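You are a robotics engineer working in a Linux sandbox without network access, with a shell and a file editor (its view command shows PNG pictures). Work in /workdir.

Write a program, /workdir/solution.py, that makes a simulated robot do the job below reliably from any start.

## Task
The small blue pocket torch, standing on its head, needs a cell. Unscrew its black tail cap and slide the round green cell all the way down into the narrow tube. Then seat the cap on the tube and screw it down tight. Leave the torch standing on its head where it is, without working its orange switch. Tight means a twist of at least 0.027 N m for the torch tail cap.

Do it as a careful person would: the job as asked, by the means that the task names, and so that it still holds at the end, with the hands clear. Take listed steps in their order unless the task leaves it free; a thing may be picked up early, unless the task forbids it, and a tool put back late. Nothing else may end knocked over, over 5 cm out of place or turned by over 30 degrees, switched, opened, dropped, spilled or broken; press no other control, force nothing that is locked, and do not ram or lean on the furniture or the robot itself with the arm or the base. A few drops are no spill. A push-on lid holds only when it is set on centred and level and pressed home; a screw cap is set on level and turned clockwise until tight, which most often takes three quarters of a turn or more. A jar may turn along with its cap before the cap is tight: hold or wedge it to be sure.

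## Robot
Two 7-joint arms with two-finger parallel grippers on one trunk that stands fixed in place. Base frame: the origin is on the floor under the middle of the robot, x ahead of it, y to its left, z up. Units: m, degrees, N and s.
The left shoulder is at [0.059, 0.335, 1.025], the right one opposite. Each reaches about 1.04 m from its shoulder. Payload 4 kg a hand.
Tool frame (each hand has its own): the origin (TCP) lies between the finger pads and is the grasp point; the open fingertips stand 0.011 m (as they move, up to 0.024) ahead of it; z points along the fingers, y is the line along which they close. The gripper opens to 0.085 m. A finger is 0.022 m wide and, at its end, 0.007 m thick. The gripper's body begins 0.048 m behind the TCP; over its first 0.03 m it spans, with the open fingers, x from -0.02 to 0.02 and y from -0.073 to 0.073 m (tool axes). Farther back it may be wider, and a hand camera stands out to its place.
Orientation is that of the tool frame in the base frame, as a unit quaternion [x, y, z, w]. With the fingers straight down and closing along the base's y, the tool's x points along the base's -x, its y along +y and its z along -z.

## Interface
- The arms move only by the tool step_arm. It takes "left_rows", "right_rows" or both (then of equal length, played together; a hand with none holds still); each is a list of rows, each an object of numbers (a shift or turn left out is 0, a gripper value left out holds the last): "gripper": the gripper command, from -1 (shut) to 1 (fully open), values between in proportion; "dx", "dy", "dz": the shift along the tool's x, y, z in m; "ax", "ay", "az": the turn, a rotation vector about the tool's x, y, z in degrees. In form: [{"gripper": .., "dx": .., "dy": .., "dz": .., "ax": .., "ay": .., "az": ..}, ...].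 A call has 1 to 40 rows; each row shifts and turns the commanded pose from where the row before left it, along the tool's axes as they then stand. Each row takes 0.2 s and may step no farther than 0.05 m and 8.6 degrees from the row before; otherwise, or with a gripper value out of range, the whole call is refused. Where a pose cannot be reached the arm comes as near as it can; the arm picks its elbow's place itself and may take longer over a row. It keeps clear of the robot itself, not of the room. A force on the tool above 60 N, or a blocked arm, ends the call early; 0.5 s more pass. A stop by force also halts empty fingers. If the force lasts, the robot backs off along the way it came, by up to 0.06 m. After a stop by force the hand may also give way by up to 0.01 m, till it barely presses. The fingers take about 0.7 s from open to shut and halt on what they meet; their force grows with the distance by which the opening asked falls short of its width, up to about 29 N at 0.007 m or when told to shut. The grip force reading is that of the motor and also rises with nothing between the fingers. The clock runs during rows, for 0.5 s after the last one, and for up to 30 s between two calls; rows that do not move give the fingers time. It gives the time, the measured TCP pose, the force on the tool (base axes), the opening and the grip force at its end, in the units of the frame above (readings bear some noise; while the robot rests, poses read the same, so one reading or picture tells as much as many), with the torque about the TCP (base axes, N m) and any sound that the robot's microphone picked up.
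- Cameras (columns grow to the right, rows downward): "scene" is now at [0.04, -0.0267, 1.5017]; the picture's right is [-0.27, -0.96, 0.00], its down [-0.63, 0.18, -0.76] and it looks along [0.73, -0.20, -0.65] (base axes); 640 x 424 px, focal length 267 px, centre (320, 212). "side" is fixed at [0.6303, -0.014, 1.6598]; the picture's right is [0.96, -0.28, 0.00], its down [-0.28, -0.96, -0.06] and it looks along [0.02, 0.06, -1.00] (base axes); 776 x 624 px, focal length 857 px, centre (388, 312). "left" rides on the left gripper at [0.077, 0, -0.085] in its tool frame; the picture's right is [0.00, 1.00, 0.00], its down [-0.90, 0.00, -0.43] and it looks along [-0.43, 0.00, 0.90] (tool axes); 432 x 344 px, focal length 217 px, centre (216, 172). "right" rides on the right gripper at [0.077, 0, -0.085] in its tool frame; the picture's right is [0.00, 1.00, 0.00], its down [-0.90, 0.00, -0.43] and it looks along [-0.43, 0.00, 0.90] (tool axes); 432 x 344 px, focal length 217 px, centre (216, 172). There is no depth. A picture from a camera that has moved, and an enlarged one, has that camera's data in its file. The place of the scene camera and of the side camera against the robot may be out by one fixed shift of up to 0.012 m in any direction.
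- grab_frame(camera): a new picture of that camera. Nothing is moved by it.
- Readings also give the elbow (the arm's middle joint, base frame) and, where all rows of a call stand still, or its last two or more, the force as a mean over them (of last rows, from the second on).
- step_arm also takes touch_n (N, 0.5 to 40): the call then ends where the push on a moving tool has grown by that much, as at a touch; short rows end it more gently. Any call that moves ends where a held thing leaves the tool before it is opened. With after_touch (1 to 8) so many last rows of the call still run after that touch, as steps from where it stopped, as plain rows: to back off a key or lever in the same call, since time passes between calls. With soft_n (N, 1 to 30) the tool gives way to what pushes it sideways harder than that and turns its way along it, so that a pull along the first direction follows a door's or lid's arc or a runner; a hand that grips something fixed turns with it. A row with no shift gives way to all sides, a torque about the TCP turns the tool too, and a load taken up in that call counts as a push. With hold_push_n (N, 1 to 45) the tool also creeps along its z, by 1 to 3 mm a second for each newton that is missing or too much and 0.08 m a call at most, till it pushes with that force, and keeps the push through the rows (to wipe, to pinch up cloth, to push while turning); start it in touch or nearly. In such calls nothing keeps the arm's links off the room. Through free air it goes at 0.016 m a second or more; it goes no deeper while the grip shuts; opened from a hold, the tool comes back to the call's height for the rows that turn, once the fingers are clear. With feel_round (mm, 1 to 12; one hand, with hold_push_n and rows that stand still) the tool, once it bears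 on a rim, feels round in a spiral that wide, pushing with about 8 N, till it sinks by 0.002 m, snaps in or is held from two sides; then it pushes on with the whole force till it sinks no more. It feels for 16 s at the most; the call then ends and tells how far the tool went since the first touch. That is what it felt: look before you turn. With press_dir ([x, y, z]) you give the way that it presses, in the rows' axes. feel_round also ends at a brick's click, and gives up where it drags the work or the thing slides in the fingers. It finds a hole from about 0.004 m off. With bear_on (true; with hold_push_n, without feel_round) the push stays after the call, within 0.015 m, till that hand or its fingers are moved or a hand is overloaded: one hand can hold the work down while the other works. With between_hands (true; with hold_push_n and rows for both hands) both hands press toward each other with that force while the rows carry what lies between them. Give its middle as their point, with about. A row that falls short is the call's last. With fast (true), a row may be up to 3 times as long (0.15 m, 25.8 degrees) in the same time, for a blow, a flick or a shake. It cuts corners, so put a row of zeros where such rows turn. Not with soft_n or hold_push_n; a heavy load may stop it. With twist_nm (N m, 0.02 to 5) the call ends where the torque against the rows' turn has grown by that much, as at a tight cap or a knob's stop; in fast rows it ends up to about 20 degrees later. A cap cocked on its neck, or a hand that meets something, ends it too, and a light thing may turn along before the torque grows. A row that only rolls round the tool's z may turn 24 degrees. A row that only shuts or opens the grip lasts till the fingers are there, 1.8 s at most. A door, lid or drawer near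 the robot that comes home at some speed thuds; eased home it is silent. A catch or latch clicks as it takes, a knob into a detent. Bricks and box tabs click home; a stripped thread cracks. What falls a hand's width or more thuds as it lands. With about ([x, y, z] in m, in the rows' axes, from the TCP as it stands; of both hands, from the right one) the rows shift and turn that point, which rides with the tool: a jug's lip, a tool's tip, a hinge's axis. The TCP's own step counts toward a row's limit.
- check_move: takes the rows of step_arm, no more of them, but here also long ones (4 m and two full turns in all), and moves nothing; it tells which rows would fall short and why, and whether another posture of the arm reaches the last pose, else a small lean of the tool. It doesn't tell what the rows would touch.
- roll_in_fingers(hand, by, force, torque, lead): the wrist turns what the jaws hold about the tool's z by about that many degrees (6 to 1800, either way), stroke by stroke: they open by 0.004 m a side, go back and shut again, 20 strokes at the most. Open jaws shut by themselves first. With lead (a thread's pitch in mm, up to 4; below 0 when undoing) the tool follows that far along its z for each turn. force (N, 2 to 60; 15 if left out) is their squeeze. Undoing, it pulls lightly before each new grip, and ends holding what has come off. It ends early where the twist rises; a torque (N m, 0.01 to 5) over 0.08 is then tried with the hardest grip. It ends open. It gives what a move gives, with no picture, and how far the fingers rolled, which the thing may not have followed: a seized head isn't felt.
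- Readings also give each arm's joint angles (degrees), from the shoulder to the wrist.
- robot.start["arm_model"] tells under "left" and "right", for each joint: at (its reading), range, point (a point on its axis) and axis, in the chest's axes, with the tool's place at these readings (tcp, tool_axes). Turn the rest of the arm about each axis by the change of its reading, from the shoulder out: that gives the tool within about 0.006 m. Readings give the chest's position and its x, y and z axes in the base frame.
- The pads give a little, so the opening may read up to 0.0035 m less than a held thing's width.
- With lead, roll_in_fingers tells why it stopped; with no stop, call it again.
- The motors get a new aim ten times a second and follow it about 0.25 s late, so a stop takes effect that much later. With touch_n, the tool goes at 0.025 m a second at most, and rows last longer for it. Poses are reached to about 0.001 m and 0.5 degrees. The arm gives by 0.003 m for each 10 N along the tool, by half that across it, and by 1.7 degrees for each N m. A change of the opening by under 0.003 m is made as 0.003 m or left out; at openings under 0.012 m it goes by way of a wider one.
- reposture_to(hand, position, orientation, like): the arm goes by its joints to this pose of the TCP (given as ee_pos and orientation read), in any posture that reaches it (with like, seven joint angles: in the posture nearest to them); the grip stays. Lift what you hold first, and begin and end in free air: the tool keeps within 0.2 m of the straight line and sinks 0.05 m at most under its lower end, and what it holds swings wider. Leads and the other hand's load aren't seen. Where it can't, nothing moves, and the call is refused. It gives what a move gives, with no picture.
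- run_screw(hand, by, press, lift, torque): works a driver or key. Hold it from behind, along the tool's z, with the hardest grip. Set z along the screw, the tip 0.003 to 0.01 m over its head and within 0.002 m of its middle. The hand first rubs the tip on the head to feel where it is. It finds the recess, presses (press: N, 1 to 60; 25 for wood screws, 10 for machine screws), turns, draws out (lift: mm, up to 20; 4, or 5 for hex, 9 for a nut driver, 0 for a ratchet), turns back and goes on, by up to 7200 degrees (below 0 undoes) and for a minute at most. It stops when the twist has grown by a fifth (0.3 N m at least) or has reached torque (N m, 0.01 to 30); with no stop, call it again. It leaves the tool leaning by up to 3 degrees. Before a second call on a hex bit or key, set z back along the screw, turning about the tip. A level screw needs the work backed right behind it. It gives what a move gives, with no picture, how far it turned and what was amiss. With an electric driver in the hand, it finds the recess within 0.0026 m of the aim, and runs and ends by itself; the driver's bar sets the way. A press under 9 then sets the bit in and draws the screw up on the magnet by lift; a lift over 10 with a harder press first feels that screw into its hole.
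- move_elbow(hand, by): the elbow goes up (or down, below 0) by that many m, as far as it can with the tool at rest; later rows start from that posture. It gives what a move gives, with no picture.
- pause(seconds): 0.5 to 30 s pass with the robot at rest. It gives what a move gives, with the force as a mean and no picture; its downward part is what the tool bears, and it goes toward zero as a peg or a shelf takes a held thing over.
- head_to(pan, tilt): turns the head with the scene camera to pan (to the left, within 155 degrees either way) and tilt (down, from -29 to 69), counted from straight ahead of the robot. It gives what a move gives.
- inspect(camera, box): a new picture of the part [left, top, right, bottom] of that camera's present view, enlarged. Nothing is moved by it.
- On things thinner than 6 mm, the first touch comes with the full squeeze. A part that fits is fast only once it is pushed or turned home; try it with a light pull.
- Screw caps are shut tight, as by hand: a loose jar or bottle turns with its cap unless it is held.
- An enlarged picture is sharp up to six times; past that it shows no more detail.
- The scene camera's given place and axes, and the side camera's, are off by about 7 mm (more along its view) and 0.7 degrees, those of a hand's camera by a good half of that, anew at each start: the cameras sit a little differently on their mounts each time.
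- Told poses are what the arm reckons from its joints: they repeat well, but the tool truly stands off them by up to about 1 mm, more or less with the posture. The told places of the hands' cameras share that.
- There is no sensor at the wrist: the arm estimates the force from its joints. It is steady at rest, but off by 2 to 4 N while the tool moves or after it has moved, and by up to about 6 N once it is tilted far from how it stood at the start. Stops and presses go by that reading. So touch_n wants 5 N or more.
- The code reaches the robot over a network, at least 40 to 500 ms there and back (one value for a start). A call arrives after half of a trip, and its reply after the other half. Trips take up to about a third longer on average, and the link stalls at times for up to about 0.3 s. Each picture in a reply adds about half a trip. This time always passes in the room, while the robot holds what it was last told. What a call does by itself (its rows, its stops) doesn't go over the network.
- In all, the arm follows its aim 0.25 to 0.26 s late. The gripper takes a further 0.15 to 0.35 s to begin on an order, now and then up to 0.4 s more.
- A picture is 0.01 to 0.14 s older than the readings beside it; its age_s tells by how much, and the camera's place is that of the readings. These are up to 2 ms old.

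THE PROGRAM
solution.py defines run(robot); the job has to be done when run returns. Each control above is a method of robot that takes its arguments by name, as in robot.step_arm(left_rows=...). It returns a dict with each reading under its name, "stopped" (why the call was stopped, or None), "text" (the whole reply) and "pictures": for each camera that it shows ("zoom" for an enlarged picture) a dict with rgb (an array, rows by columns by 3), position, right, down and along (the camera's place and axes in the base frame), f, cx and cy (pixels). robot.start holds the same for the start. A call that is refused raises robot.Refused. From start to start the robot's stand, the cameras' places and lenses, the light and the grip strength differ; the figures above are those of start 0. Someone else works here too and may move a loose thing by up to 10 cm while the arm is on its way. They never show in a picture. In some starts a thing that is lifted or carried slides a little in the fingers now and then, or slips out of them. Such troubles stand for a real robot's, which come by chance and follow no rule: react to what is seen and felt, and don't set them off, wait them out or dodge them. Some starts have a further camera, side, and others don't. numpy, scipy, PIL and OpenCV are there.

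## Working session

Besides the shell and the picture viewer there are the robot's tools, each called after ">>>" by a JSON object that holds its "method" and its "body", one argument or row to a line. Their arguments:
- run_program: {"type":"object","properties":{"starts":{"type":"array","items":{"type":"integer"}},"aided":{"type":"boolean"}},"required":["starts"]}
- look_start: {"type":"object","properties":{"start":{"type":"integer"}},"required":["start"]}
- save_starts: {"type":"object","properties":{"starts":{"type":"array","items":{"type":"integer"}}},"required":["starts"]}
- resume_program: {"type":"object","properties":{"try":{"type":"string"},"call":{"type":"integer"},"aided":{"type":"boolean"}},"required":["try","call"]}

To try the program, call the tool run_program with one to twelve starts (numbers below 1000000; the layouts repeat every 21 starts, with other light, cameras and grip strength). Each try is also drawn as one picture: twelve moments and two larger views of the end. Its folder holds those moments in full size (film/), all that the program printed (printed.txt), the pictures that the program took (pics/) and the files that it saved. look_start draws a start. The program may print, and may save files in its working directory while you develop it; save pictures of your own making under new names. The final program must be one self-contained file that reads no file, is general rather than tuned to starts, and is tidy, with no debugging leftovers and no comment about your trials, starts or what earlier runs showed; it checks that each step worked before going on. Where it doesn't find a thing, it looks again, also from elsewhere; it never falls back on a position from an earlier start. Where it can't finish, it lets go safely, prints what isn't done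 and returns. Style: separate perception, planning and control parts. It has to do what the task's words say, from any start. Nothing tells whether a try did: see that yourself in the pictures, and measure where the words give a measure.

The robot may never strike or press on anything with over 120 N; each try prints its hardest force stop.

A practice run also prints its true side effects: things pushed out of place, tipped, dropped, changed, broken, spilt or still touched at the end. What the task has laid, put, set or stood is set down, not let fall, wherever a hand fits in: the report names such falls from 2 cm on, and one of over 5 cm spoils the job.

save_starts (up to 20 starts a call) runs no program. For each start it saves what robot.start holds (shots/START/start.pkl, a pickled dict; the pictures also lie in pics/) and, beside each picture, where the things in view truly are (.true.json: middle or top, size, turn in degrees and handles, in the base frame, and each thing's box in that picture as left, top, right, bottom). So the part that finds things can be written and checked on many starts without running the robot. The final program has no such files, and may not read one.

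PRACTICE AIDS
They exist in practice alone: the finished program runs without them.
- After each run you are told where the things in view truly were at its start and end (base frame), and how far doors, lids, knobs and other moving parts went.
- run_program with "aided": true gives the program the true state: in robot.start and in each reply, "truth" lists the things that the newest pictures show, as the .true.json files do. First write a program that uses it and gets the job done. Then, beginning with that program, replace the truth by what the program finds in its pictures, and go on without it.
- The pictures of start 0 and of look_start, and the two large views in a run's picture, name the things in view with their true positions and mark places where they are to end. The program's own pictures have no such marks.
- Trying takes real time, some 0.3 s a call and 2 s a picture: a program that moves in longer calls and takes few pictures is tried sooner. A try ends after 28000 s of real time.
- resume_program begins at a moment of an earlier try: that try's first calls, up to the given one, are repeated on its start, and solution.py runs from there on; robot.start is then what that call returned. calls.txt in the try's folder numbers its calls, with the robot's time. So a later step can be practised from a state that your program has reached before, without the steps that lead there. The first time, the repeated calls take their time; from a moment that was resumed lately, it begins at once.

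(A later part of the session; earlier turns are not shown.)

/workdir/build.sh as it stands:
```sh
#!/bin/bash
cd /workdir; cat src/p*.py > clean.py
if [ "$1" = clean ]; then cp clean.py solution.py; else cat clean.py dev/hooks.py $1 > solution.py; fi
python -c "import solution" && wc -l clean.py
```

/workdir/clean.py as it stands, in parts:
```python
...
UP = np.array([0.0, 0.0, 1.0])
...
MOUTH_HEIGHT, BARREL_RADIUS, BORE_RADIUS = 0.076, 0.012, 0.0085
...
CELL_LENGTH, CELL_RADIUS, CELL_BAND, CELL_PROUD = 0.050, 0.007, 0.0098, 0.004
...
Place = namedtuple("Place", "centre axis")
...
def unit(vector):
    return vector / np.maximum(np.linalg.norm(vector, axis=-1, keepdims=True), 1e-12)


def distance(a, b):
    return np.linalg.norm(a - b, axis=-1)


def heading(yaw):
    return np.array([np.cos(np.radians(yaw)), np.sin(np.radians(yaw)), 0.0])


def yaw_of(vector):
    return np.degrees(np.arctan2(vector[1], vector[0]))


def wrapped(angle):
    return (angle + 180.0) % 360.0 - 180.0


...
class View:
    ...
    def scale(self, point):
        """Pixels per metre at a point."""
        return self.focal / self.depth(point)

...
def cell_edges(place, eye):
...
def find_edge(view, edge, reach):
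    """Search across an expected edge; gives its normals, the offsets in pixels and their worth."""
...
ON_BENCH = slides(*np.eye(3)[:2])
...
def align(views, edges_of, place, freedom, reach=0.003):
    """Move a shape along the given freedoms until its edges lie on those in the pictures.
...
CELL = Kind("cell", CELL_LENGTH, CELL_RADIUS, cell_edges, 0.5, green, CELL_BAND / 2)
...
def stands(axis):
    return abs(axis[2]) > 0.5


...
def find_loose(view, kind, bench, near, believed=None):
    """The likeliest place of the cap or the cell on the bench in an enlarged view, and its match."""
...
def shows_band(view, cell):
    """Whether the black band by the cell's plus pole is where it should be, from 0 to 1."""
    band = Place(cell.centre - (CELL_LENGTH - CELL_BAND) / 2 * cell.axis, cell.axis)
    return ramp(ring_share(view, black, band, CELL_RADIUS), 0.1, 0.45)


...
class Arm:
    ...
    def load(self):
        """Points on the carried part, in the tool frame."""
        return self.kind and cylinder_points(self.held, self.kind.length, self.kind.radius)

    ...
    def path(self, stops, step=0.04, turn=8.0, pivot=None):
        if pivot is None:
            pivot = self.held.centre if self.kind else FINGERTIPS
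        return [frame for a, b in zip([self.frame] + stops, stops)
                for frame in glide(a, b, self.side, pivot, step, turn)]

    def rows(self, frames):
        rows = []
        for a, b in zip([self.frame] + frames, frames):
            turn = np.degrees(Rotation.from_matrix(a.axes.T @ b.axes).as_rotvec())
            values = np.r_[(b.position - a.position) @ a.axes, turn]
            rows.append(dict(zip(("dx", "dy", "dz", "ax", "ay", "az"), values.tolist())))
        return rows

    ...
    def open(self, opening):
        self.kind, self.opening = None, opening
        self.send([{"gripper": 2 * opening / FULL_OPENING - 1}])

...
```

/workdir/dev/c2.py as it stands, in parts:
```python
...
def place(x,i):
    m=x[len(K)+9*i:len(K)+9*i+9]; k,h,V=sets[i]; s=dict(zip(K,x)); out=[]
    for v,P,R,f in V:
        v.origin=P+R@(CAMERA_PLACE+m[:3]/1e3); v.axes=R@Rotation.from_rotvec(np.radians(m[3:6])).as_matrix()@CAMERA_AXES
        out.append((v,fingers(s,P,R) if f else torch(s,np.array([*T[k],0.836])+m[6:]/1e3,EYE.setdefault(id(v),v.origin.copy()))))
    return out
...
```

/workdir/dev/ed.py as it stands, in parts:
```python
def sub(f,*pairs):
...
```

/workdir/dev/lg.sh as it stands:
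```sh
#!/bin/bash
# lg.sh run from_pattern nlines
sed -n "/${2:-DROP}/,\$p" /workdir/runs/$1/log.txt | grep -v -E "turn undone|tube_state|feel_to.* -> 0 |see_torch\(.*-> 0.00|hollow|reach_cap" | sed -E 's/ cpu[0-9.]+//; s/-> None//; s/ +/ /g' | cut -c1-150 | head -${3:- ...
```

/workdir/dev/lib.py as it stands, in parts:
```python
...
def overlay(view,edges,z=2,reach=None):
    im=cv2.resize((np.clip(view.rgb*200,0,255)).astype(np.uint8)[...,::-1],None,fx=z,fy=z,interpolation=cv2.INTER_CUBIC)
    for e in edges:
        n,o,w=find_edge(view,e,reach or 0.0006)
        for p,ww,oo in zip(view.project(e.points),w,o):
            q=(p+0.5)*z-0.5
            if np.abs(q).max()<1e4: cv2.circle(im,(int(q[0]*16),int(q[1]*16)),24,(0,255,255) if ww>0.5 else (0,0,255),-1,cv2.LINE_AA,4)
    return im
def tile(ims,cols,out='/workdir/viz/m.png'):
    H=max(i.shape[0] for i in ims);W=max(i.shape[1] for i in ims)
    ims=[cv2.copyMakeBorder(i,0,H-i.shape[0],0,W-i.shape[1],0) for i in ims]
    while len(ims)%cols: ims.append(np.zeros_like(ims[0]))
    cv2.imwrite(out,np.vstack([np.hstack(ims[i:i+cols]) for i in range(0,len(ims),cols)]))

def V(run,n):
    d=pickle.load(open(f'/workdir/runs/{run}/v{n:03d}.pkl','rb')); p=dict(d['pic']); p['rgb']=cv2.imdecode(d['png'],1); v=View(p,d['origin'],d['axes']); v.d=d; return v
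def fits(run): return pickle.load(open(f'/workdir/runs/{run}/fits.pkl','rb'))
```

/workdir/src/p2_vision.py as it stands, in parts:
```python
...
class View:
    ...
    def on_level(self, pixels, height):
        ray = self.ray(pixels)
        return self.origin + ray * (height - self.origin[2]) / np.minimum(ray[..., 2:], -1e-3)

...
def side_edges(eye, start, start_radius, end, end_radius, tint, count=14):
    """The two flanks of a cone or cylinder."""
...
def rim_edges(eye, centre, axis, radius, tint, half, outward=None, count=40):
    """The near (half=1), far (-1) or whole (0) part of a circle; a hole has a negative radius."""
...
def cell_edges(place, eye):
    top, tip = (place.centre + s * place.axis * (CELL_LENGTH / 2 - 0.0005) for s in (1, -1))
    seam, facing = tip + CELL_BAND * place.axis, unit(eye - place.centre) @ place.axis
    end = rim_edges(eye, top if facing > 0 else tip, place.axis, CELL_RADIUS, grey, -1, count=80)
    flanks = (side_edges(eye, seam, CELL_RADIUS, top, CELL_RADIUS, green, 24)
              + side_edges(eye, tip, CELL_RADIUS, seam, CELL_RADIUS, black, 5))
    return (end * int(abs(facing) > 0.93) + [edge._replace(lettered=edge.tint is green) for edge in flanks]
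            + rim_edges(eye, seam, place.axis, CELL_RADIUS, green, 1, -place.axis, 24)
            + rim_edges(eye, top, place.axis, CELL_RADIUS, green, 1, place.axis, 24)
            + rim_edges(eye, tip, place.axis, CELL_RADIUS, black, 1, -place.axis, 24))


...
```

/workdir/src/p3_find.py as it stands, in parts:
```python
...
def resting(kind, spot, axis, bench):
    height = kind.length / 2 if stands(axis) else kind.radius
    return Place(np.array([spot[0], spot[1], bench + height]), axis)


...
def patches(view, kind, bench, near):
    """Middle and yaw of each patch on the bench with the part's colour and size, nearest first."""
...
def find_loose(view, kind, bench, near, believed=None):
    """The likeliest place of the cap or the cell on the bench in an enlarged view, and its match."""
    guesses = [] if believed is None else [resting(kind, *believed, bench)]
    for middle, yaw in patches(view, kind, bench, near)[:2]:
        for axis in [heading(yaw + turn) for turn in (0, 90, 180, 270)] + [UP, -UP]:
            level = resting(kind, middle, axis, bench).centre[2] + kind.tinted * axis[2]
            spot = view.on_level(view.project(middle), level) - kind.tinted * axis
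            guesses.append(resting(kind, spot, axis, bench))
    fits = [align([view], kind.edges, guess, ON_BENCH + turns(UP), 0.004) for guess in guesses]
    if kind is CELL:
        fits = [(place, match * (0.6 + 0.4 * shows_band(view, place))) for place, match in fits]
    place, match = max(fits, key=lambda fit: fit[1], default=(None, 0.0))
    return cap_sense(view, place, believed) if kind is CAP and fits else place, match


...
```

View /workdir/viz/m.png

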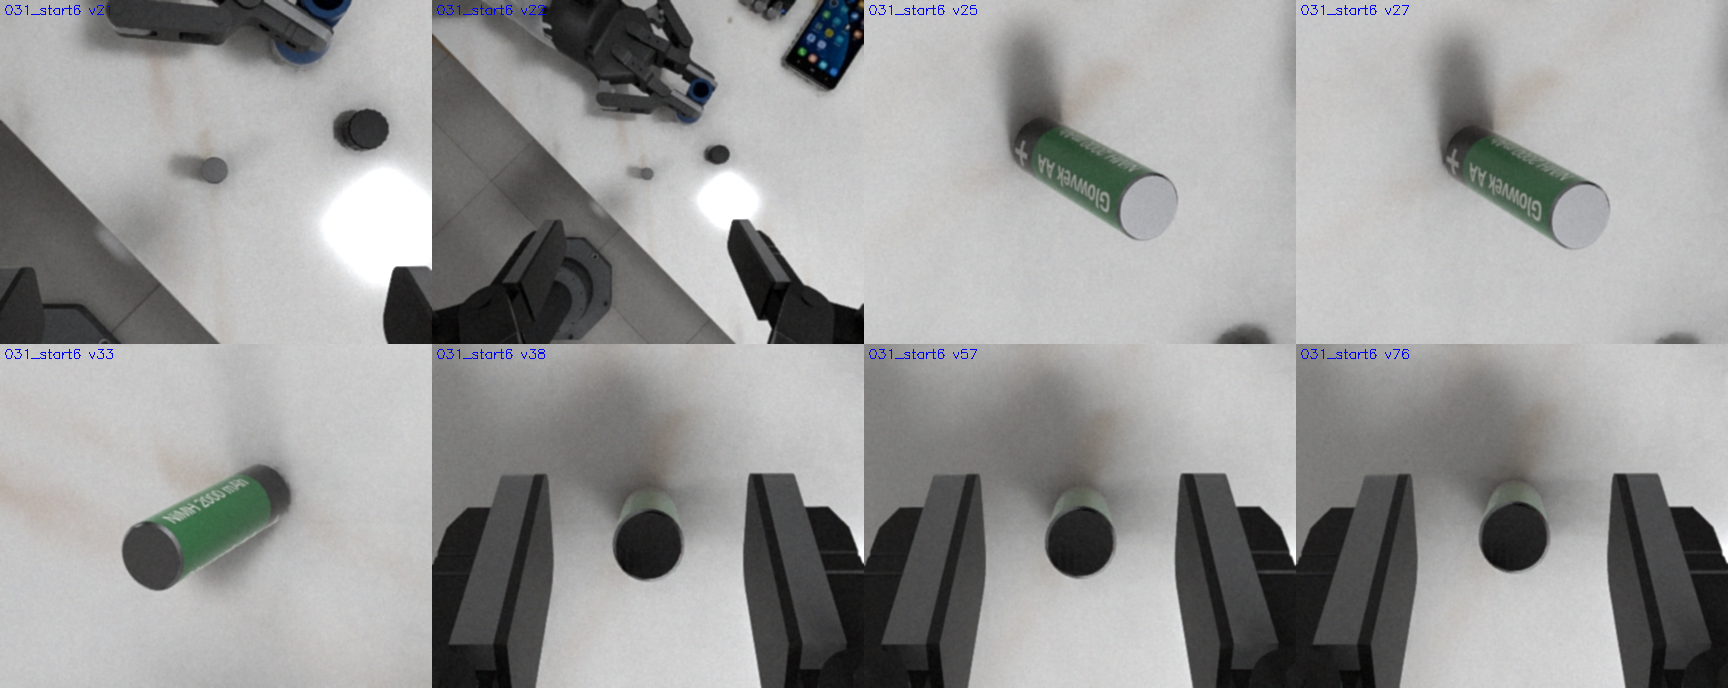

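```bash
cd /workdir/dev && cat lib.py | head -50; cat > t3.py <<'E'
from lib import *
run='031_start6'
T=Place(np.array([.6345,.0795,.785]),UP)
for n in (21,25,27,33,38,57):
    v=V(run,n)
    p,m=find_loose(v,CELL,0.76,T.centre,None)
    p2,m2=align([v],cell_edges,T,ON_BENCH,0.004)
    print(n,None if p is None else (p.centre*1000).round(1),None if p is None else p.axis.round(1),round(m,2),'| true',(p2.centre*1000).round(1),round(m2,2),'band',round(float(shows_band(v,p2)),2),'facing',round(float(unit(v.origin-p2.centre)@UP),2))
    print('    ',[(e.tint.__name__,len(e.points),round(float(np.mean((lambda r:r[2]*(abs(r[1])<0.0005*v.scale(p2.centre)))(find_edge(v,e,0.0006)))),2)) for e in cell_edges(p2,v.origin)])
E
python t3.py
```

```text
import pickle,glob,sys,os,json
def _load(*parts):
    g={}
    exec(compile(''.join(open(f).read() for f in sorted(glob.glob('/workdir/src/p*.py')) if not parts or any(p in f for p in parts)),'src','exec'),g); return g
globals().update({k:v for k,v in _load().items() if not k.startswith('__')})
np.set_printoptions(precision=2,suppress=True,linewidth=200)
def pic(f): return pickle.load(open(f,'rb'))['pic']
def overlay(view,edges,z=2,reach=None):
    im=cv2.resize((np.clip(view.rgb*200,0,255)).astype(np.uint8)[...,::-1],None,fx=z,fy=z,interpolation=cv2.INTER_CUBIC)
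    for e in edges:
        n,o,w=find_edge(view,e,reach or 0.0006)
        for p,ww,oo in zip(view.project(e.points),w,o):
            q=(p+0.5)*z-0.5
            if np.abs(q).max()<1e4: cv2.circle(im,(int(q[0]*16),int(q[1]*16)),24,(0,255,255) if ww>0.5 else (0,0,255),-1,cv2.LINE_AA,4)
    return im
def tile(ims,cols,out='/workdir/viz/m.png'):
    H=max(i.shape[0] for i in ims);W=max(i.shape[1] for i in ims)
    ims=[cv2.copyMakeBorder(i,0,H-i.shape[0],0,W-i.shape[1],0) for i in ims]
    while len(ims)%cols: ims.append(np.zeros_like(ims[0]))
    cv2.imwrite(out,np.vstack([np.hstack(ims[i:i+cols]) for i in range(0,len(ims),cols)]))

def V(run,n):
    d=pickle.load(open(f'/workdir/runs/{run}/v{n:03d}.pkl','rb')); p=dict(d['pic']); p['rgb']=cv2.imdecode(d['png'],1); v=View(p,d['origin'],d['axes']); v.d=d; return v
def fits(run): return pickle.load(open(f'/workdir/runs/{run}/fits.pkl','rb'))
21 None None 0.0 | true [634.3  77.7 785. ] 0.69 band 0.25 facing 1.0
     [('grey', 71, 0.68)]
25 [635.5  76.9 785. ] [0. 0. 1.] 0.29 | true [635.5  76.9 785. ] 0.29 band 1.0 facing 0.84
     [('green', 24, 0.22), ('green', 24, 0.01), ('black', 5, 0.12), ('black', 5, 0.4), ('green', 10, 0.76), ('green', 10, 0.48), ('black', 10, 0.51)]
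27 [635.4  76.7 785. ] [0. 0. 1.] 0.25 | true [635.2  76.  785. ] 0.23 band 1.0 facing 0.84
     [('green', 24, 0.0), ('green', 24, 0.24), ('black', 5, 0.0), ('black', 5, 0.0), ('green', 10, 0.56), ('green', 10, 0.55), ('black', 10, 0.42)]
33 [634.6  79.1 785. ] [0. 0. 1.] 0.56 | true [634.6  79.1 785. ] 0.56 band 1.0 facing 0.84
     [('green', 24, 0.66), ('green', 24, 0.34), ('black', 5, 0.16), ('black', 5, 0.03), ('green', 10, 0.84), ('green', 10, 0.73), ('black', 10, 0.86)]
38 None None 0.0 | true [634.   77.3 785. ] 0.44 band 0.49 facing 0.99
     [('grey', 47, 0.99), ('green', 24, 0.0), ('green', 24, 0.0), ('black', 5, 0.0), ('black', 5, 0.0)]
57 None None 0.0 | true [633.9  77.3 785. ] 0.44 band 0.43 facing 0.99
     [('grey', 47, 0.99), ('green', 24, 0.0), ('green', 24, 0.0), ('black', 5, 0.0), ('black', 5, 0.0)]
```

```bash
cd /workdir/dev && cat ev1.py; cat ev2.py; cat ed.py
```

```text
from lib import *
# lying / standing cell: all study views where the truth is near the picture's middle
out=[]
for run in sorted(os.listdir('/workdir/runs')):
    if not os.path.exists(f'/workdir/runs/{run}/fits.pkl') or int(run[:3])<22: continue
    ns=sorted({f[0][0] for f in fits(run) if f[2]=='cell_edges' and f[5]=='study'})
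    if run=='024_start6': ns=ns[::12]
    if run=='024_start3': ns=ns[::3]
    for n in ns:
        v=V(run,n); t=v.d['truth'].get('rechargeable cell')
        if not t: continue
        c=np.array(t['centre']); bench=v.d['mouth'][2]-MOUTH_HEIGHT
        mid=v.on_level((v.size-1)/2,bench+0.007)
        p,m=find_loose(v,CELL,bench,mid)
        err=distance(p.centre[:2],c[:2])*1000 if p else -1
        stand=c[2]>0.775
        ae=abs(wrapped(yaw_of(p.axis)-t['yaw']-180)) if p and not stands(p.axis) else (p and p.axis[2])
        out.append((run,n,stand,round(distance(mid[:2],c[:2])*1000),round(m,2),round(err,1),ae and round(ae)))
near=[o for o in out if o[3]<40]
L=[o for o in near if not o[2]]
print('lying',len(L),np.percentile([o[4] for o in L],[0,5,25,50,75]),'bad',[o for o in L if o[4]<0.62 or o[5]>7 or o[6]>5])
print('standing',[o for o in near if o[2]])
print('far',sorted([o for o in out if o[3]>=40],key=lambda o:-o[4])[:8])
from lib import *
for run in sorted(os.listdir('/workdir/runs')):
    if not os.path.exists(f'/workdir/runs/{run}/fits.pkl') or int(run[:3])<int(sys.argv[1]): continue
    seen=set()
    for f in fits(run):
        if f[5]!='see_held' or len(f[0])!=2 or tuple(f[0]) in seen or sys.argv[2] not in f[2]: continue
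        seen.add(tuple(f[0])); vs=[V(run,n) for n in f[0]]
        for v,o in zip(vs,f[1]): v.origin=o
        fr,_,held=vs[1].d['arms']['right']; fr=Frame(*fr); b=from_tool(fr,Place(*held)); kind=CELL if 'cell' in f[2] else CAP
        s=f"{run} {f[0]}"
        for a in (0,22,-22):
            t=rotation(fr.axes[:,1],a); pads=fr.position+fr.axes@PAD_MIDDLE
            p,m=find_held(vs,kind,Place(pads+t@(b.centre-pads),t@b.axis),fr); h=to_tool(fr,p)
            s+=f" | q{m:.2f} {np.round((h.centre-h.axis*kind.length/2)*1000,1)} {np.degrees(np.arctan2(h.axis[0],-h.axis[2])):.1f}"
        print(s)
def sub(f,*pairs):
    f='/workdir/'+f; s=open(f).read()
    for a,b in pairs:
        if isinstance(a,tuple):
            i=s.index(a[0]); j=s.index(a[1],i) if a[1] else len(s); s=s[:i]+b+s[j:]
        else:
            assert s.count(a)==1,(a,s.count(a)); s=s.replace(a,b)
    open(f,'w').write(s)
```

```bash
cd /workdir/dev && cat > ev1.py <<'E'
from lib import *
from multiprocessing import Pool
# lying / standing cell: all study views where the truth is near the picture's middle
def one(a):
    run,n=a
    v=V(run,n); t=v.d['truth'].get('rechargeable cell')
    if not t: return None
    c=np.array(t['centre']); bench=v.d['mouth'][2]-MOUTH_HEIGHT
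    mid=v.on_level((v.size-1)/2,bench+0.007); stand=c[2]>0.775
    p,m=find_loose(v,CELL,bench,mid,Place(c,UP) if stand and distance(mid[:2],c[:2])<0.04 else None)
    err=distance(p.centre[:2],c[:2])*1000 if p else -1
    ae=abs(wrapped(yaw_of(p.axis)-t['yaw']-180)) if p and not stands(p.axis) else (p and (p.axis[2] if stand else 99))
    return (run[:3]+run[9:],n,bool(stand),round(distance(mid[:2],c[:2])*1000),round(float(m),2),round(float(err),1),ae and round(ae))
J=[]
for run in sorted(os.listdir('/workdir/runs')):
    if not os.path.exists(f'/workdir/runs/{run}/fits.pkl') or int(run[:3])<22: continue
    ns=sorted({f[0][0] for f in fits(run) if f[2]=='cell_edges' and f[5]=='study'})
    if run=='024_start6': ns=ns[::12]
    if run in('024_start3','031_start6'): ns=ns[::2]
    J+=[(run,n) for n in ns]
out=[o for o in Pool(os.cpu_count()).map(one,J) if o]
near=[o for o in out if o[3]<40]
L=[o for o in near if not o[2]]
print('lying',len(L),np.percentile([o[4] for o in L],[0,5,25,50,75]),'bad',[o[:2]+o[4:] for o in L if o[4]<0.52 or o[5]>7 or o[6]>5][:12])
S=[o for o in near if o[2]]
print('standing',len(S),sorted((o[4],o[6]) for o in S))
print('far',[o[:2]+o[3:6] for o in sorted([o for o in out if o[3]>=40 and o[5]>10],key=lambda o:-o[4])[:4]])
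E
nproc; time python ev1.py
python - <<'E'
from ed import sub
sub('src/p2_vision.py',
("""    end = rim_edges(eye, top if facing > 0 else tip, place.axis, CELL_RADIUS, grey, -1, count=80)
    flanks = (side_edges(eye, seam, CELL_RADIUS, top, CELL_RADIUS, green, 24)
              + side_edges(eye, tip, CELL_RADIUS, seam, CELL_RADIUS, black, 5))
""","""    end = rim_edges(eye, top if facing > 0 else tip, place.axis, CELL_RADIUS, grey, -1, count=80)
    count = max(1, round(5 * (1 - facing ** 2)))
    flanks = (side_edges(eye, seam, CELL_RADIUS, top, CELL_RADIUS, green, 5 * count)
              + side_edges(eye, tip, CELL_RADIUS, seam, CELL_RADIUS, black, count))
"""))
E
python ev1.py
```

```text
2
lying 296 [0.16 0.22 0.63 0.86 0.94] bad [('0244', 37, 0.18, 19.1, 174), ('0244', 41, 0.51, 0.8, 0), ('0244', 55, 0.21, 12.1, 1), ('0244', 65, 0.17, 22.8, 173), ('0244', 68, 0.5, 0.4, 0), ('0244', 82, 0.21, 11.5, 1), ('0244', 92, 0.18, 4.7, 3), ('0244', 111, 0.21, 10.9, 1), ('0244', 121, 0.17, 4.7, 6), ('0244', 138, 0.23, 10.7, 1), ('0244', 148, 0.16, 4.2, 3), ('0244', 152, 0.49, 0.8, 0)]
standing 51 [(0.15, 1), (0.18, 1), (0.21, 1), (0.21, 1), (0.21, 1), (0.23, 1), (0.24, 1), (0.25, 1), (0.25, 1), (0.26, 1), (0.27, 1), (0.29, 1), (0.3, 1), (0.36, 1), (0.36, 1), (0.37, 1), (0.39, 1), (0.39, 1), (0.4, 1), (0.4, 1), (0.4, 1), (0.41, 1), (0.41, 1), (0.42, 1), (0.42, 1), (0.42, 1), (0.44, 1), (0.44, 1), (0.46, 1), (0.54, 1), (0.54, 1), (0.55, 1), (0.55, 1), (0.56, -1), (0.56, 1), (0.56, 1), (0.56, 1), (0.56, 1), (0.56, 1), (0.57, -1), (0.57, -1), (0.57, 1), (0.57, 1), (0.58, -1), (0.59, 1), (0.59, 1), (0.59, 1), (0.61, 1), (0.61, 1), (0.62, 1), (0.63, 1)]
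far []
lying 296 [0.14 0.22 0.63 0.86 0.93] bad [('0244', 37, 0.14, 4.7, 7), ('0244', 41, 0.51, 0.8, 0), ('0244', 55, 0.22, 12.1, 1), ('0244', 65, 0.2, 19.9, 177), ('0244', 68, 0.49, 0.4, 0), ('0244', 82, 0.22, 11.5, 1), ('0244', 92, 0.17, 4.8, 3), ('0244', 111, 0.21, 10.9, 1), ('0244', 121, 0.17, 4.6, 6), ('0244', 138, 0.22, 10.8, 1), ('0244', 148, 0.16, 3.9, 4), ('0244', 152, 0.49, 0.8, 0)]
standing 51 [(0.18, 1), (0.22, 1), (0.22, 1), (0.23, 1), (0.26, 1), (0.27, 1), (0.31, 1), (0.38, 1), (0.41, 1), (0.43, 1), (0.43, 1), (0.47, 1), (0.48, 1), (0.48, 1), (0.5, 1), (0.5, 1), (0.51, 1), (0.52, 1), (0.52, 1), (0.53, 1), (0.53, 1), (0.54, 1), (0.54, 1), (0.54, 1), (0.54, 1), (0.54, 1), (0.56, 1), (0.56, 1), (0.58, 1), (0.58, 1), (0.59, 1), (0.59, 1), (0.59, 1), (0.6, 1), (0.6, 1), (0.6, 1), (0.6, 1), (0.6, 1), (0.61, 1), (0.61, 1), (0.61, 1), (0.62, 1), (0.62, 1), (0.63, 1), (0.64, 1), (0.64, 1), (0.65, 1), (0.66, 1), (0.66, 1), (0.69, 1), (0.69, 1)]
far []
real	0m52.496s
user	1m40.296s
sys	0m1.057s
```

```bash
cd /workdir/dev && cat > t4.py <<'E'
from lib import *
ims=[];rows=[]
for run in sorted(os.listdir('/workdir/runs')):
    if not os.path.exists(f'/workdir/runs/{run}/fits.pkl') or int(run[:3])<22: continue
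    ns=sorted({f[0][0] for f in fits(run) if f[2]=='cell_edges' and f[5]=='study'})
    if run=='024_start6': ns=ns[::12]
    if run in('024_start3','031_start6'): ns=ns[::2]
    for n in ns:
        d=pickle.load(open(f'/workdir/runs/{run}/v{n:03d}.pkl','rb')); t=d['truth'].get('rechargeable cell')
        if not t or t['centre'][2]<0.775: continue
        v=V(run,n); c=np.array(t['centre']); bench=v.d['mouth'][2]-MOUTH_HEIGHT
        mid=v.on_level((v.size-1)/2,bench+0.007)
        if distance(mid[:2],c[:2])>0.04: continue
        p,m=find_loose(v,CELL,bench,mid,Place(c,UP))
        f=unit(v.origin-p.centre)@UP
        rows.append((run[:3]+run[9:],n,round(float(f),2),round(float(m),2)))
        if (m<0.4 and run!='031_start6' and len(ims)<4) or (f>0.95 and run!='031_start6' and len(ims)<8 and n%3==0):
            im=overlay(v,cell_edges(p,v.origin),1); cv2.putText(im,str(rows[-1]),(4,14),0,0.45,(255,0,0),1); ims.append(im)
print(rows); tile(ims,4)
E
python t4.py
```

```text
[('0256', 40, 0.84, 0.54), ('0256', 42, 0.84, 0.56), ('0256', 48, 0.83, 0.61), ('0256', 50, 0.83, 0.66), ('0256', 53, 0.83, 0.59), ('0256', 55, 0.83, 0.6), ('0256', 60, 0.85, 0.22), ('0256', 62, 0.85, 0.23), ('0256', 65, 0.85, 0.54), ('0256', 67, 0.85, 0.54), ('0256', 79, 0.85, 0.53), ('0256', 81, 0.85, 0.5), ('0256', 87, 0.83, 0.6), ('0256', 89, 0.83, 0.61), ('0256', 92, 0.84, 0.61), ('0256', 94, 0.84, 0.59), ('0256', 99, 0.85, 0.27), ('0256', 101, 0.85, 0.18), ('0256', 104, 0.85, 0.54), ('0256', 106, 0.85, 0.52), ('0256', 118, 0.85, 0.5), ('0256', 120, 0.85, 0.54), ('0256', 126, 0.83, 0.6), ('0256', 128, 0.83, 0.58), ('0256', 131, 0.84, 0.62), ('0256', 133, 0.84, 0.59), ('0256', 138, 0.85, 0.22), ('0256', 142, 0.85, 0.56), ('0256', 144, 0.85, 0.58), ('0256', 156, 0.85, 0.53), ('0256', 158, 0.85,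 0.48), ('0256', 164, 0.83, 0.6), ('0256', 166, 0.83, 0.6), ('0256', 169, 0.84, 0.64), ('0256', 171, 0.84, 0.65), ('0256', 176, 0.85, 0.31), ('0256', 178, 0.85, 0.26), ('0256', 181, 0.85, 0.51), ('0256', 183, 0.85, 0.52), ('0316', 25, 0.84, 0.47), ('0316', 33, 0.84, 0.62), ('0316', 44, 0.84, 0.41), ('0316', 52, 0.83, 0.66), ('0316', 63, 0.84, 0.43), ('0316', 71, 0.84, 0.69), ('0316', 82, 0.84, 0.38), ('0316', 90, 0.83, 0.63), ('0316', 101, 0.84, 0.48), ('0316', 109, 0.84, 0.64), ('0316', 120, 0.84, 0.43), ('0316', 128, 0.84, 0.69)]
```

View /workdir/viz/m.png

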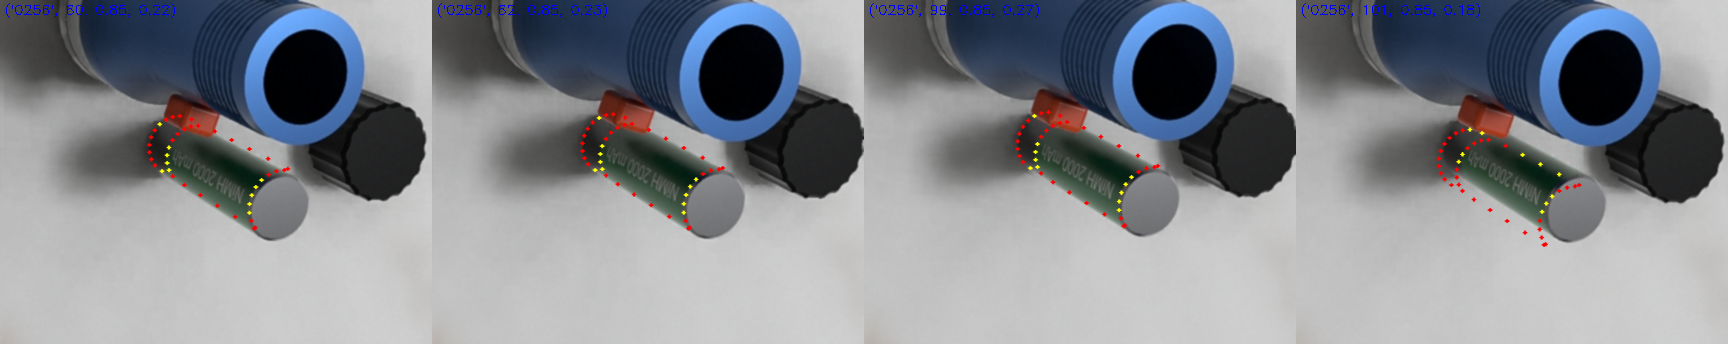

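```bash
cd /workdir/dev && python - <<'E'
from ed import sub
sub('src/p3_find.py',
("""    guesses = [] if believed is None else [resting(kind, *believed, bench)]
    for middle, yaw in patches(view, kind, bench, near)[:2]:
        for axis in [heading(yaw + turn) for turn in (0, 90, 180, 270)] + [UP, -UP]:
""","""    guesses = [] if believed is None else [resting(kind, *believed, bench)]
    upright = [believed.axis] if believed and stands(believed.axis) else [UP, -UP]
    for middle, yaw in patches(view, kind, bench, near)[:2]:
        for axis in [heading(yaw + turn) for turn in (0, 90, 180, 270)] + upright:
"""))
E
cat > t3.py <<'E'
from lib import *
run='031_start6'
T=Place(np.array([.6345,.0795,.785]),UP)
for n in (38,57,76,95,114):
    v=V(run,n)
    p,m=find_loose(v,CELL,0.76,T.centre,T)
    print(n,(p.centre*1000).round(1),p.axis.round(1),round(m,2))
E
python t3.py; for s in 3 4 7; do echo == $s; ./lg.sh 031_start$s DROP 200 | grep -E "DROP|Setback|rearrange|search\(|pick_up|put_down" | sed -E 's/ el .*//' | cut -c1-110; done
```

```text
38 [634.   77.3 785. ] [0. 0. 1.] 0.63
57 [633.9  77.3 785. ] [0. 0. 1.] 0.61
76 [633.5  77.6 785. ] [0. 0. 1.] 0.63
95 [634.   77.6 785. ] [0. 0. 1.] 0.63
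114 [633.8  77.5 785. ] [0. 0. 1.] 0.62
== 3
 DROP cell [696.1 44.9 836.4] ax(y-110 t78.0)
Setback: dropped on purpose.
 110.1 search(cell) v21
 120.4 pick_up(right cell G(y70 p55 w0.014 c0.65))
 DROP cell [699.9 11.5 826.3] ax(y-126 t1.1)
Setback: dropped on purpose.
 144.8 search(cell) v29
 156.8 pick_up(right cell G(y43 p42 w0.014 c0.29))
 165.8 put_down(right F[619.2 45.7 786. ] [-45. -45. 42.])
 165.8 rearrange(cell) v31
 180.1 pick_up(right cell G(y106 p55 w0.014 c2.58))
 211.9 pick_up(right cap G(y75 p30 w0.0248 c0.15))
 DROP cap [621.2 81.2 787.5] ax(y-126 t23.5)
Setback: dropped on purpose.
 223.1 search(cap) v42
 233.6 pick_up(right cap G(y45 p42 w0.0248 c0.98))
 242.6 put_down(right F[638.4 21.3 787.4] [135. -45. 48.])
 242.6 rearrange(cap) v44
 255.0 pick_up(right cap G(y135 p0 w0.0248 c0.15))
 261.6 put_down(right F[651.7 8. 784.4] [90. 0. 0.])
 261.6 rearrange(cap) v46
 273.1 pick_up(right cap G(y90 p42 w0.0248 c0.41))
 282.5 put_down(right F[703.2 31. 784. ] [180. 0. 48.])
 282.5 rearrange(cap) v48
 296.2 pick_up(right cap G(y75 p30 w0.0248 c0.15))
 DROP cap [766.1 55.9 811.1] ax(y-108 t20.0)
Setback: dropped on purpose.
 306.6 search(cap) v53
 329.7 pick_up(left cap G(y-60 p30 w0.0248 c0.19))
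 338.6 put_down(left F[699.9 35.5 787.7] [-15. -15. 30.])
 338.6 rearrange(cap) v55
 364.7 pick_up(right cap G(y75 p30 w0.0248 c0.15))
== 4
 DROP cell [742.6 48.4 830.3] ax(y-103 t93.0)
Setback: dropped on purpose.
 91.8 search(cell) v22
 99.8 pick_up(right cell G(y79 p30 w0.014 c0.16))
 107.8 put_down(right F[574.3 41.9 786.7] [-45. -45. 30.])
 107.8 rearrange(cell) v24
 120.2 pick_up(right cell G(y107 p55 w0.014 c2.58))
 DROP cell [712.5 20.9 821.7] ax(y-143 t46.3)
Setback: dropped on purpose.
 129.7 search(cell) v28
 139.0 pick_up(right cell G(y30 p55 w0.014 c0.75))
 176.5 pick_up(right cap G(y75 p30 w0.0248 c0.15))
 DROP cap [623.2 55.1 792.8] ax(y-126 t72.2)
Setback: dropped on purpose.
 206.2 search(cap) v43
 214.8 pick_up(right cap G(y135 p0 w0.0248 c0.15))
 220.3 put_down(right F[648.6 9.8 784. ] [90. 0. 0.])
 220.3 rearrange(cap) v45
 229.7 pick_up(right cap G(y89 p42 w0.0248 c0.41))
 237.8 put_down(right F[655.5 30.1 783.6] [180. 0. 48.])
 237.8 rearrange(cap) v47
 248.9 pick_up(right cap G(y75 p30 w0.0248 c0.15))
 DROP cap [632.9 14. 773.8] ax(y-176 t74.4)
Setback: dropped on purpose.
 263.4 search(cap) v51
 272.2 pick_up(right cap G(y4 p42 w0.0248 c0.55))
 280.8 put_down(right F[672.4 17.1 783.6] [-75. 105. 48.])
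 280.8 rearrange(cap) v53
 293.1 pick_up(right cap G(y75 p30 w0.0248 c0.15))
== 7
 DROP cell [698.8 12.8 790.5] ax(y-113 t52.1)
Setback: dropped on purpose.
 96.6 search(cell) v21
 106.2 pick_up(right cell G(y67 p55 w0.014 c0.65))
Setback: the cell slipped out of the fingers.
 114.9 search(cell) v25
 124.2 pick_up(right cell G(y39 p55 w0.014 c0.73))
 153.3 pick_up(right cap G(y75 p30 w0.0248 c0.15))
Setback: the cap slipped out of the fingers.
 178.1 search(cap) v47
 188.1 pick_up(right cap G(y-3 p42 w0.0248 c0.56))
 199.6 put_down(right F[659.2 21.1 783.5] [-75. 105. 48.])
 199.6 rearrange(cap) v49
 219.2 pick_up(right cap G(y75 p30 w0.0248 c0.15)) -> EXC v54
Setback: the cap lay otherwise than was thought.
 232.5 pick_up(right cap G(y75 p42 w0.0248 c0.61))
 240.7 put_down(right F[605.1 42.5 783. ] [135. -45. 48.])
 240.7 rearrange(cap) v57
 250.2 pick_up(right cap G(y135 p0 w0.0248 c0.15))
 256.1 put_down(right F[647. 12.6 783. ] [90. 0. 0.])
 256.1 rearrange(cap) v59
 266.2 pick_up(right cap G(y90 p42 w0.0248 c0.41))
 278.4 put_down(right F[653.8 33. 782.6] [180. 0. 48.])
 278.4 rearrange(cap) v61
 302.4 pick_up(right cap G(y75 p30 w0.0248 c0.15))
Setback: the cap slipped out of the fingers.
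 310.7 search(cap) v65
 320.4 pick_up(right cap G(y93 p42 w0.0248 c0.42))
 329.2 put_down(right F[653.8 33. 782.6] [180. 0. 48.])
 329.2 rearrange(cap) v67
 340.9 pick_up(right cap G(y75 p30 w0.0248 c0.15))
```

```bash
cd /workdir && cat runs/0[23]*/log.txt | grep -i -E "sound|heard|crack" | sed -E 's/^ +//' | sort | uniq -c | sort -rn | head; ./build.sh >/dev/null; awk 'length>110{print FILENAME":"FNR": "$0}' src/*.py; python -m pyflakes clean.py 2>&1 | head; python - <<'E'
import re,ast
s=open('/workdir/clean.py').read(); t=ast.parse(s)
names=[n.name for n in ast.walk(t) if isinstance(n,(ast.FunctionDef,ast.ClassDef))]+[x.id for n in t.body if isinstance(n,ast.Assign) for tg in n.targets for x in ast.walk(tg) if isinstance(x,ast.Name)]
print([n for n in names if len(re.findall(r'\b'+n+r'\b',s))<2])
E
```

```text
      1 heard: thud, thud
src/p2_vision.py:198:     strip, blend = (np.linspace(-0.002, 0.002, 11) * scale, np.min) if edge.lettered else ((-1, 0, 1), np.mean)
src/p3_find.py:25:     mask = cv2.morphologyEx((tint(view.rgb) > (0.3 if tint is green else 0.65)).astype(np.uint8), cv2.MORPH_CLOSE, kernel)
src/p3_find.py:182:     strange = cKDTree(views[0].project(known)).query(views[0].project(grid))[0] > 0.022 * views[0].scale(middle)
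src/p4_plan.py:239:         crowd = [cKDTree(np.vstack([points[:, :2], [[9.0, 9.0]]])) for points in (self.clutter, self.obstacles)]
src/p4_plan.py:264:                             + 0.3 * (pitch < 0) + abs(pitch) / 200 + abs(wrapped(bearing + self.side * PICK_YAW)) / 400)
src/p4_plan.py:285:         attitudes = (tool_axes(bearing + 180 * (pitch < 0), pitch) for pitch, bearing in product(pitches, bearings))
src/p4_plan.py:293:             if abs(pitch) > 61 or (abs(pitch) > 20 and abs(wrapped(yaw + 180 * (pitch < 0) - easy_yaw(self.side))) > 80):
src/p5_arm.py:44:         self.home = {"position": list(self.reading("ee_pos")), "orientation": list(self.reading("orientation")),
src/p6_job.py:71:         self.go_to_one(arm, (Frame(spot, tool_axes(2 * easy_yaw(arm.side), 40)) for spot in spots), "stand back")
src/p6_job.py:244:         frames = (frame for _, frame in space.placings(arm.kind, [grip], space.free_spots(arm.kind, self.mouth)))
src/p6_job.py:312:         arm.move(first(routes, lambda stops: stops and arm.can_pass(stops), f"carry the {kind.name}"), step=0.025)
src/p6_job.py:316:             if distance(end[:2], target[:2]) < leeway * offset and angle_between(seen.axis, UP) < leeway * lean:
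src/p6_job.py:336:                             lambda stroke: arm.can_pass([shifted(ends(stroke)[0], HOVER * UP)] + ends(stroke)),
src/p6_job.py:400:         self.bring_to_torch(CAP, self.fetch(CAP), self.mouth + 0.012 * UP - 0.026 * heading(PICK_YAW), 0.003, 4.0)
python3.13: No module named pyflakes
['SWITCH_RADIUS']
```

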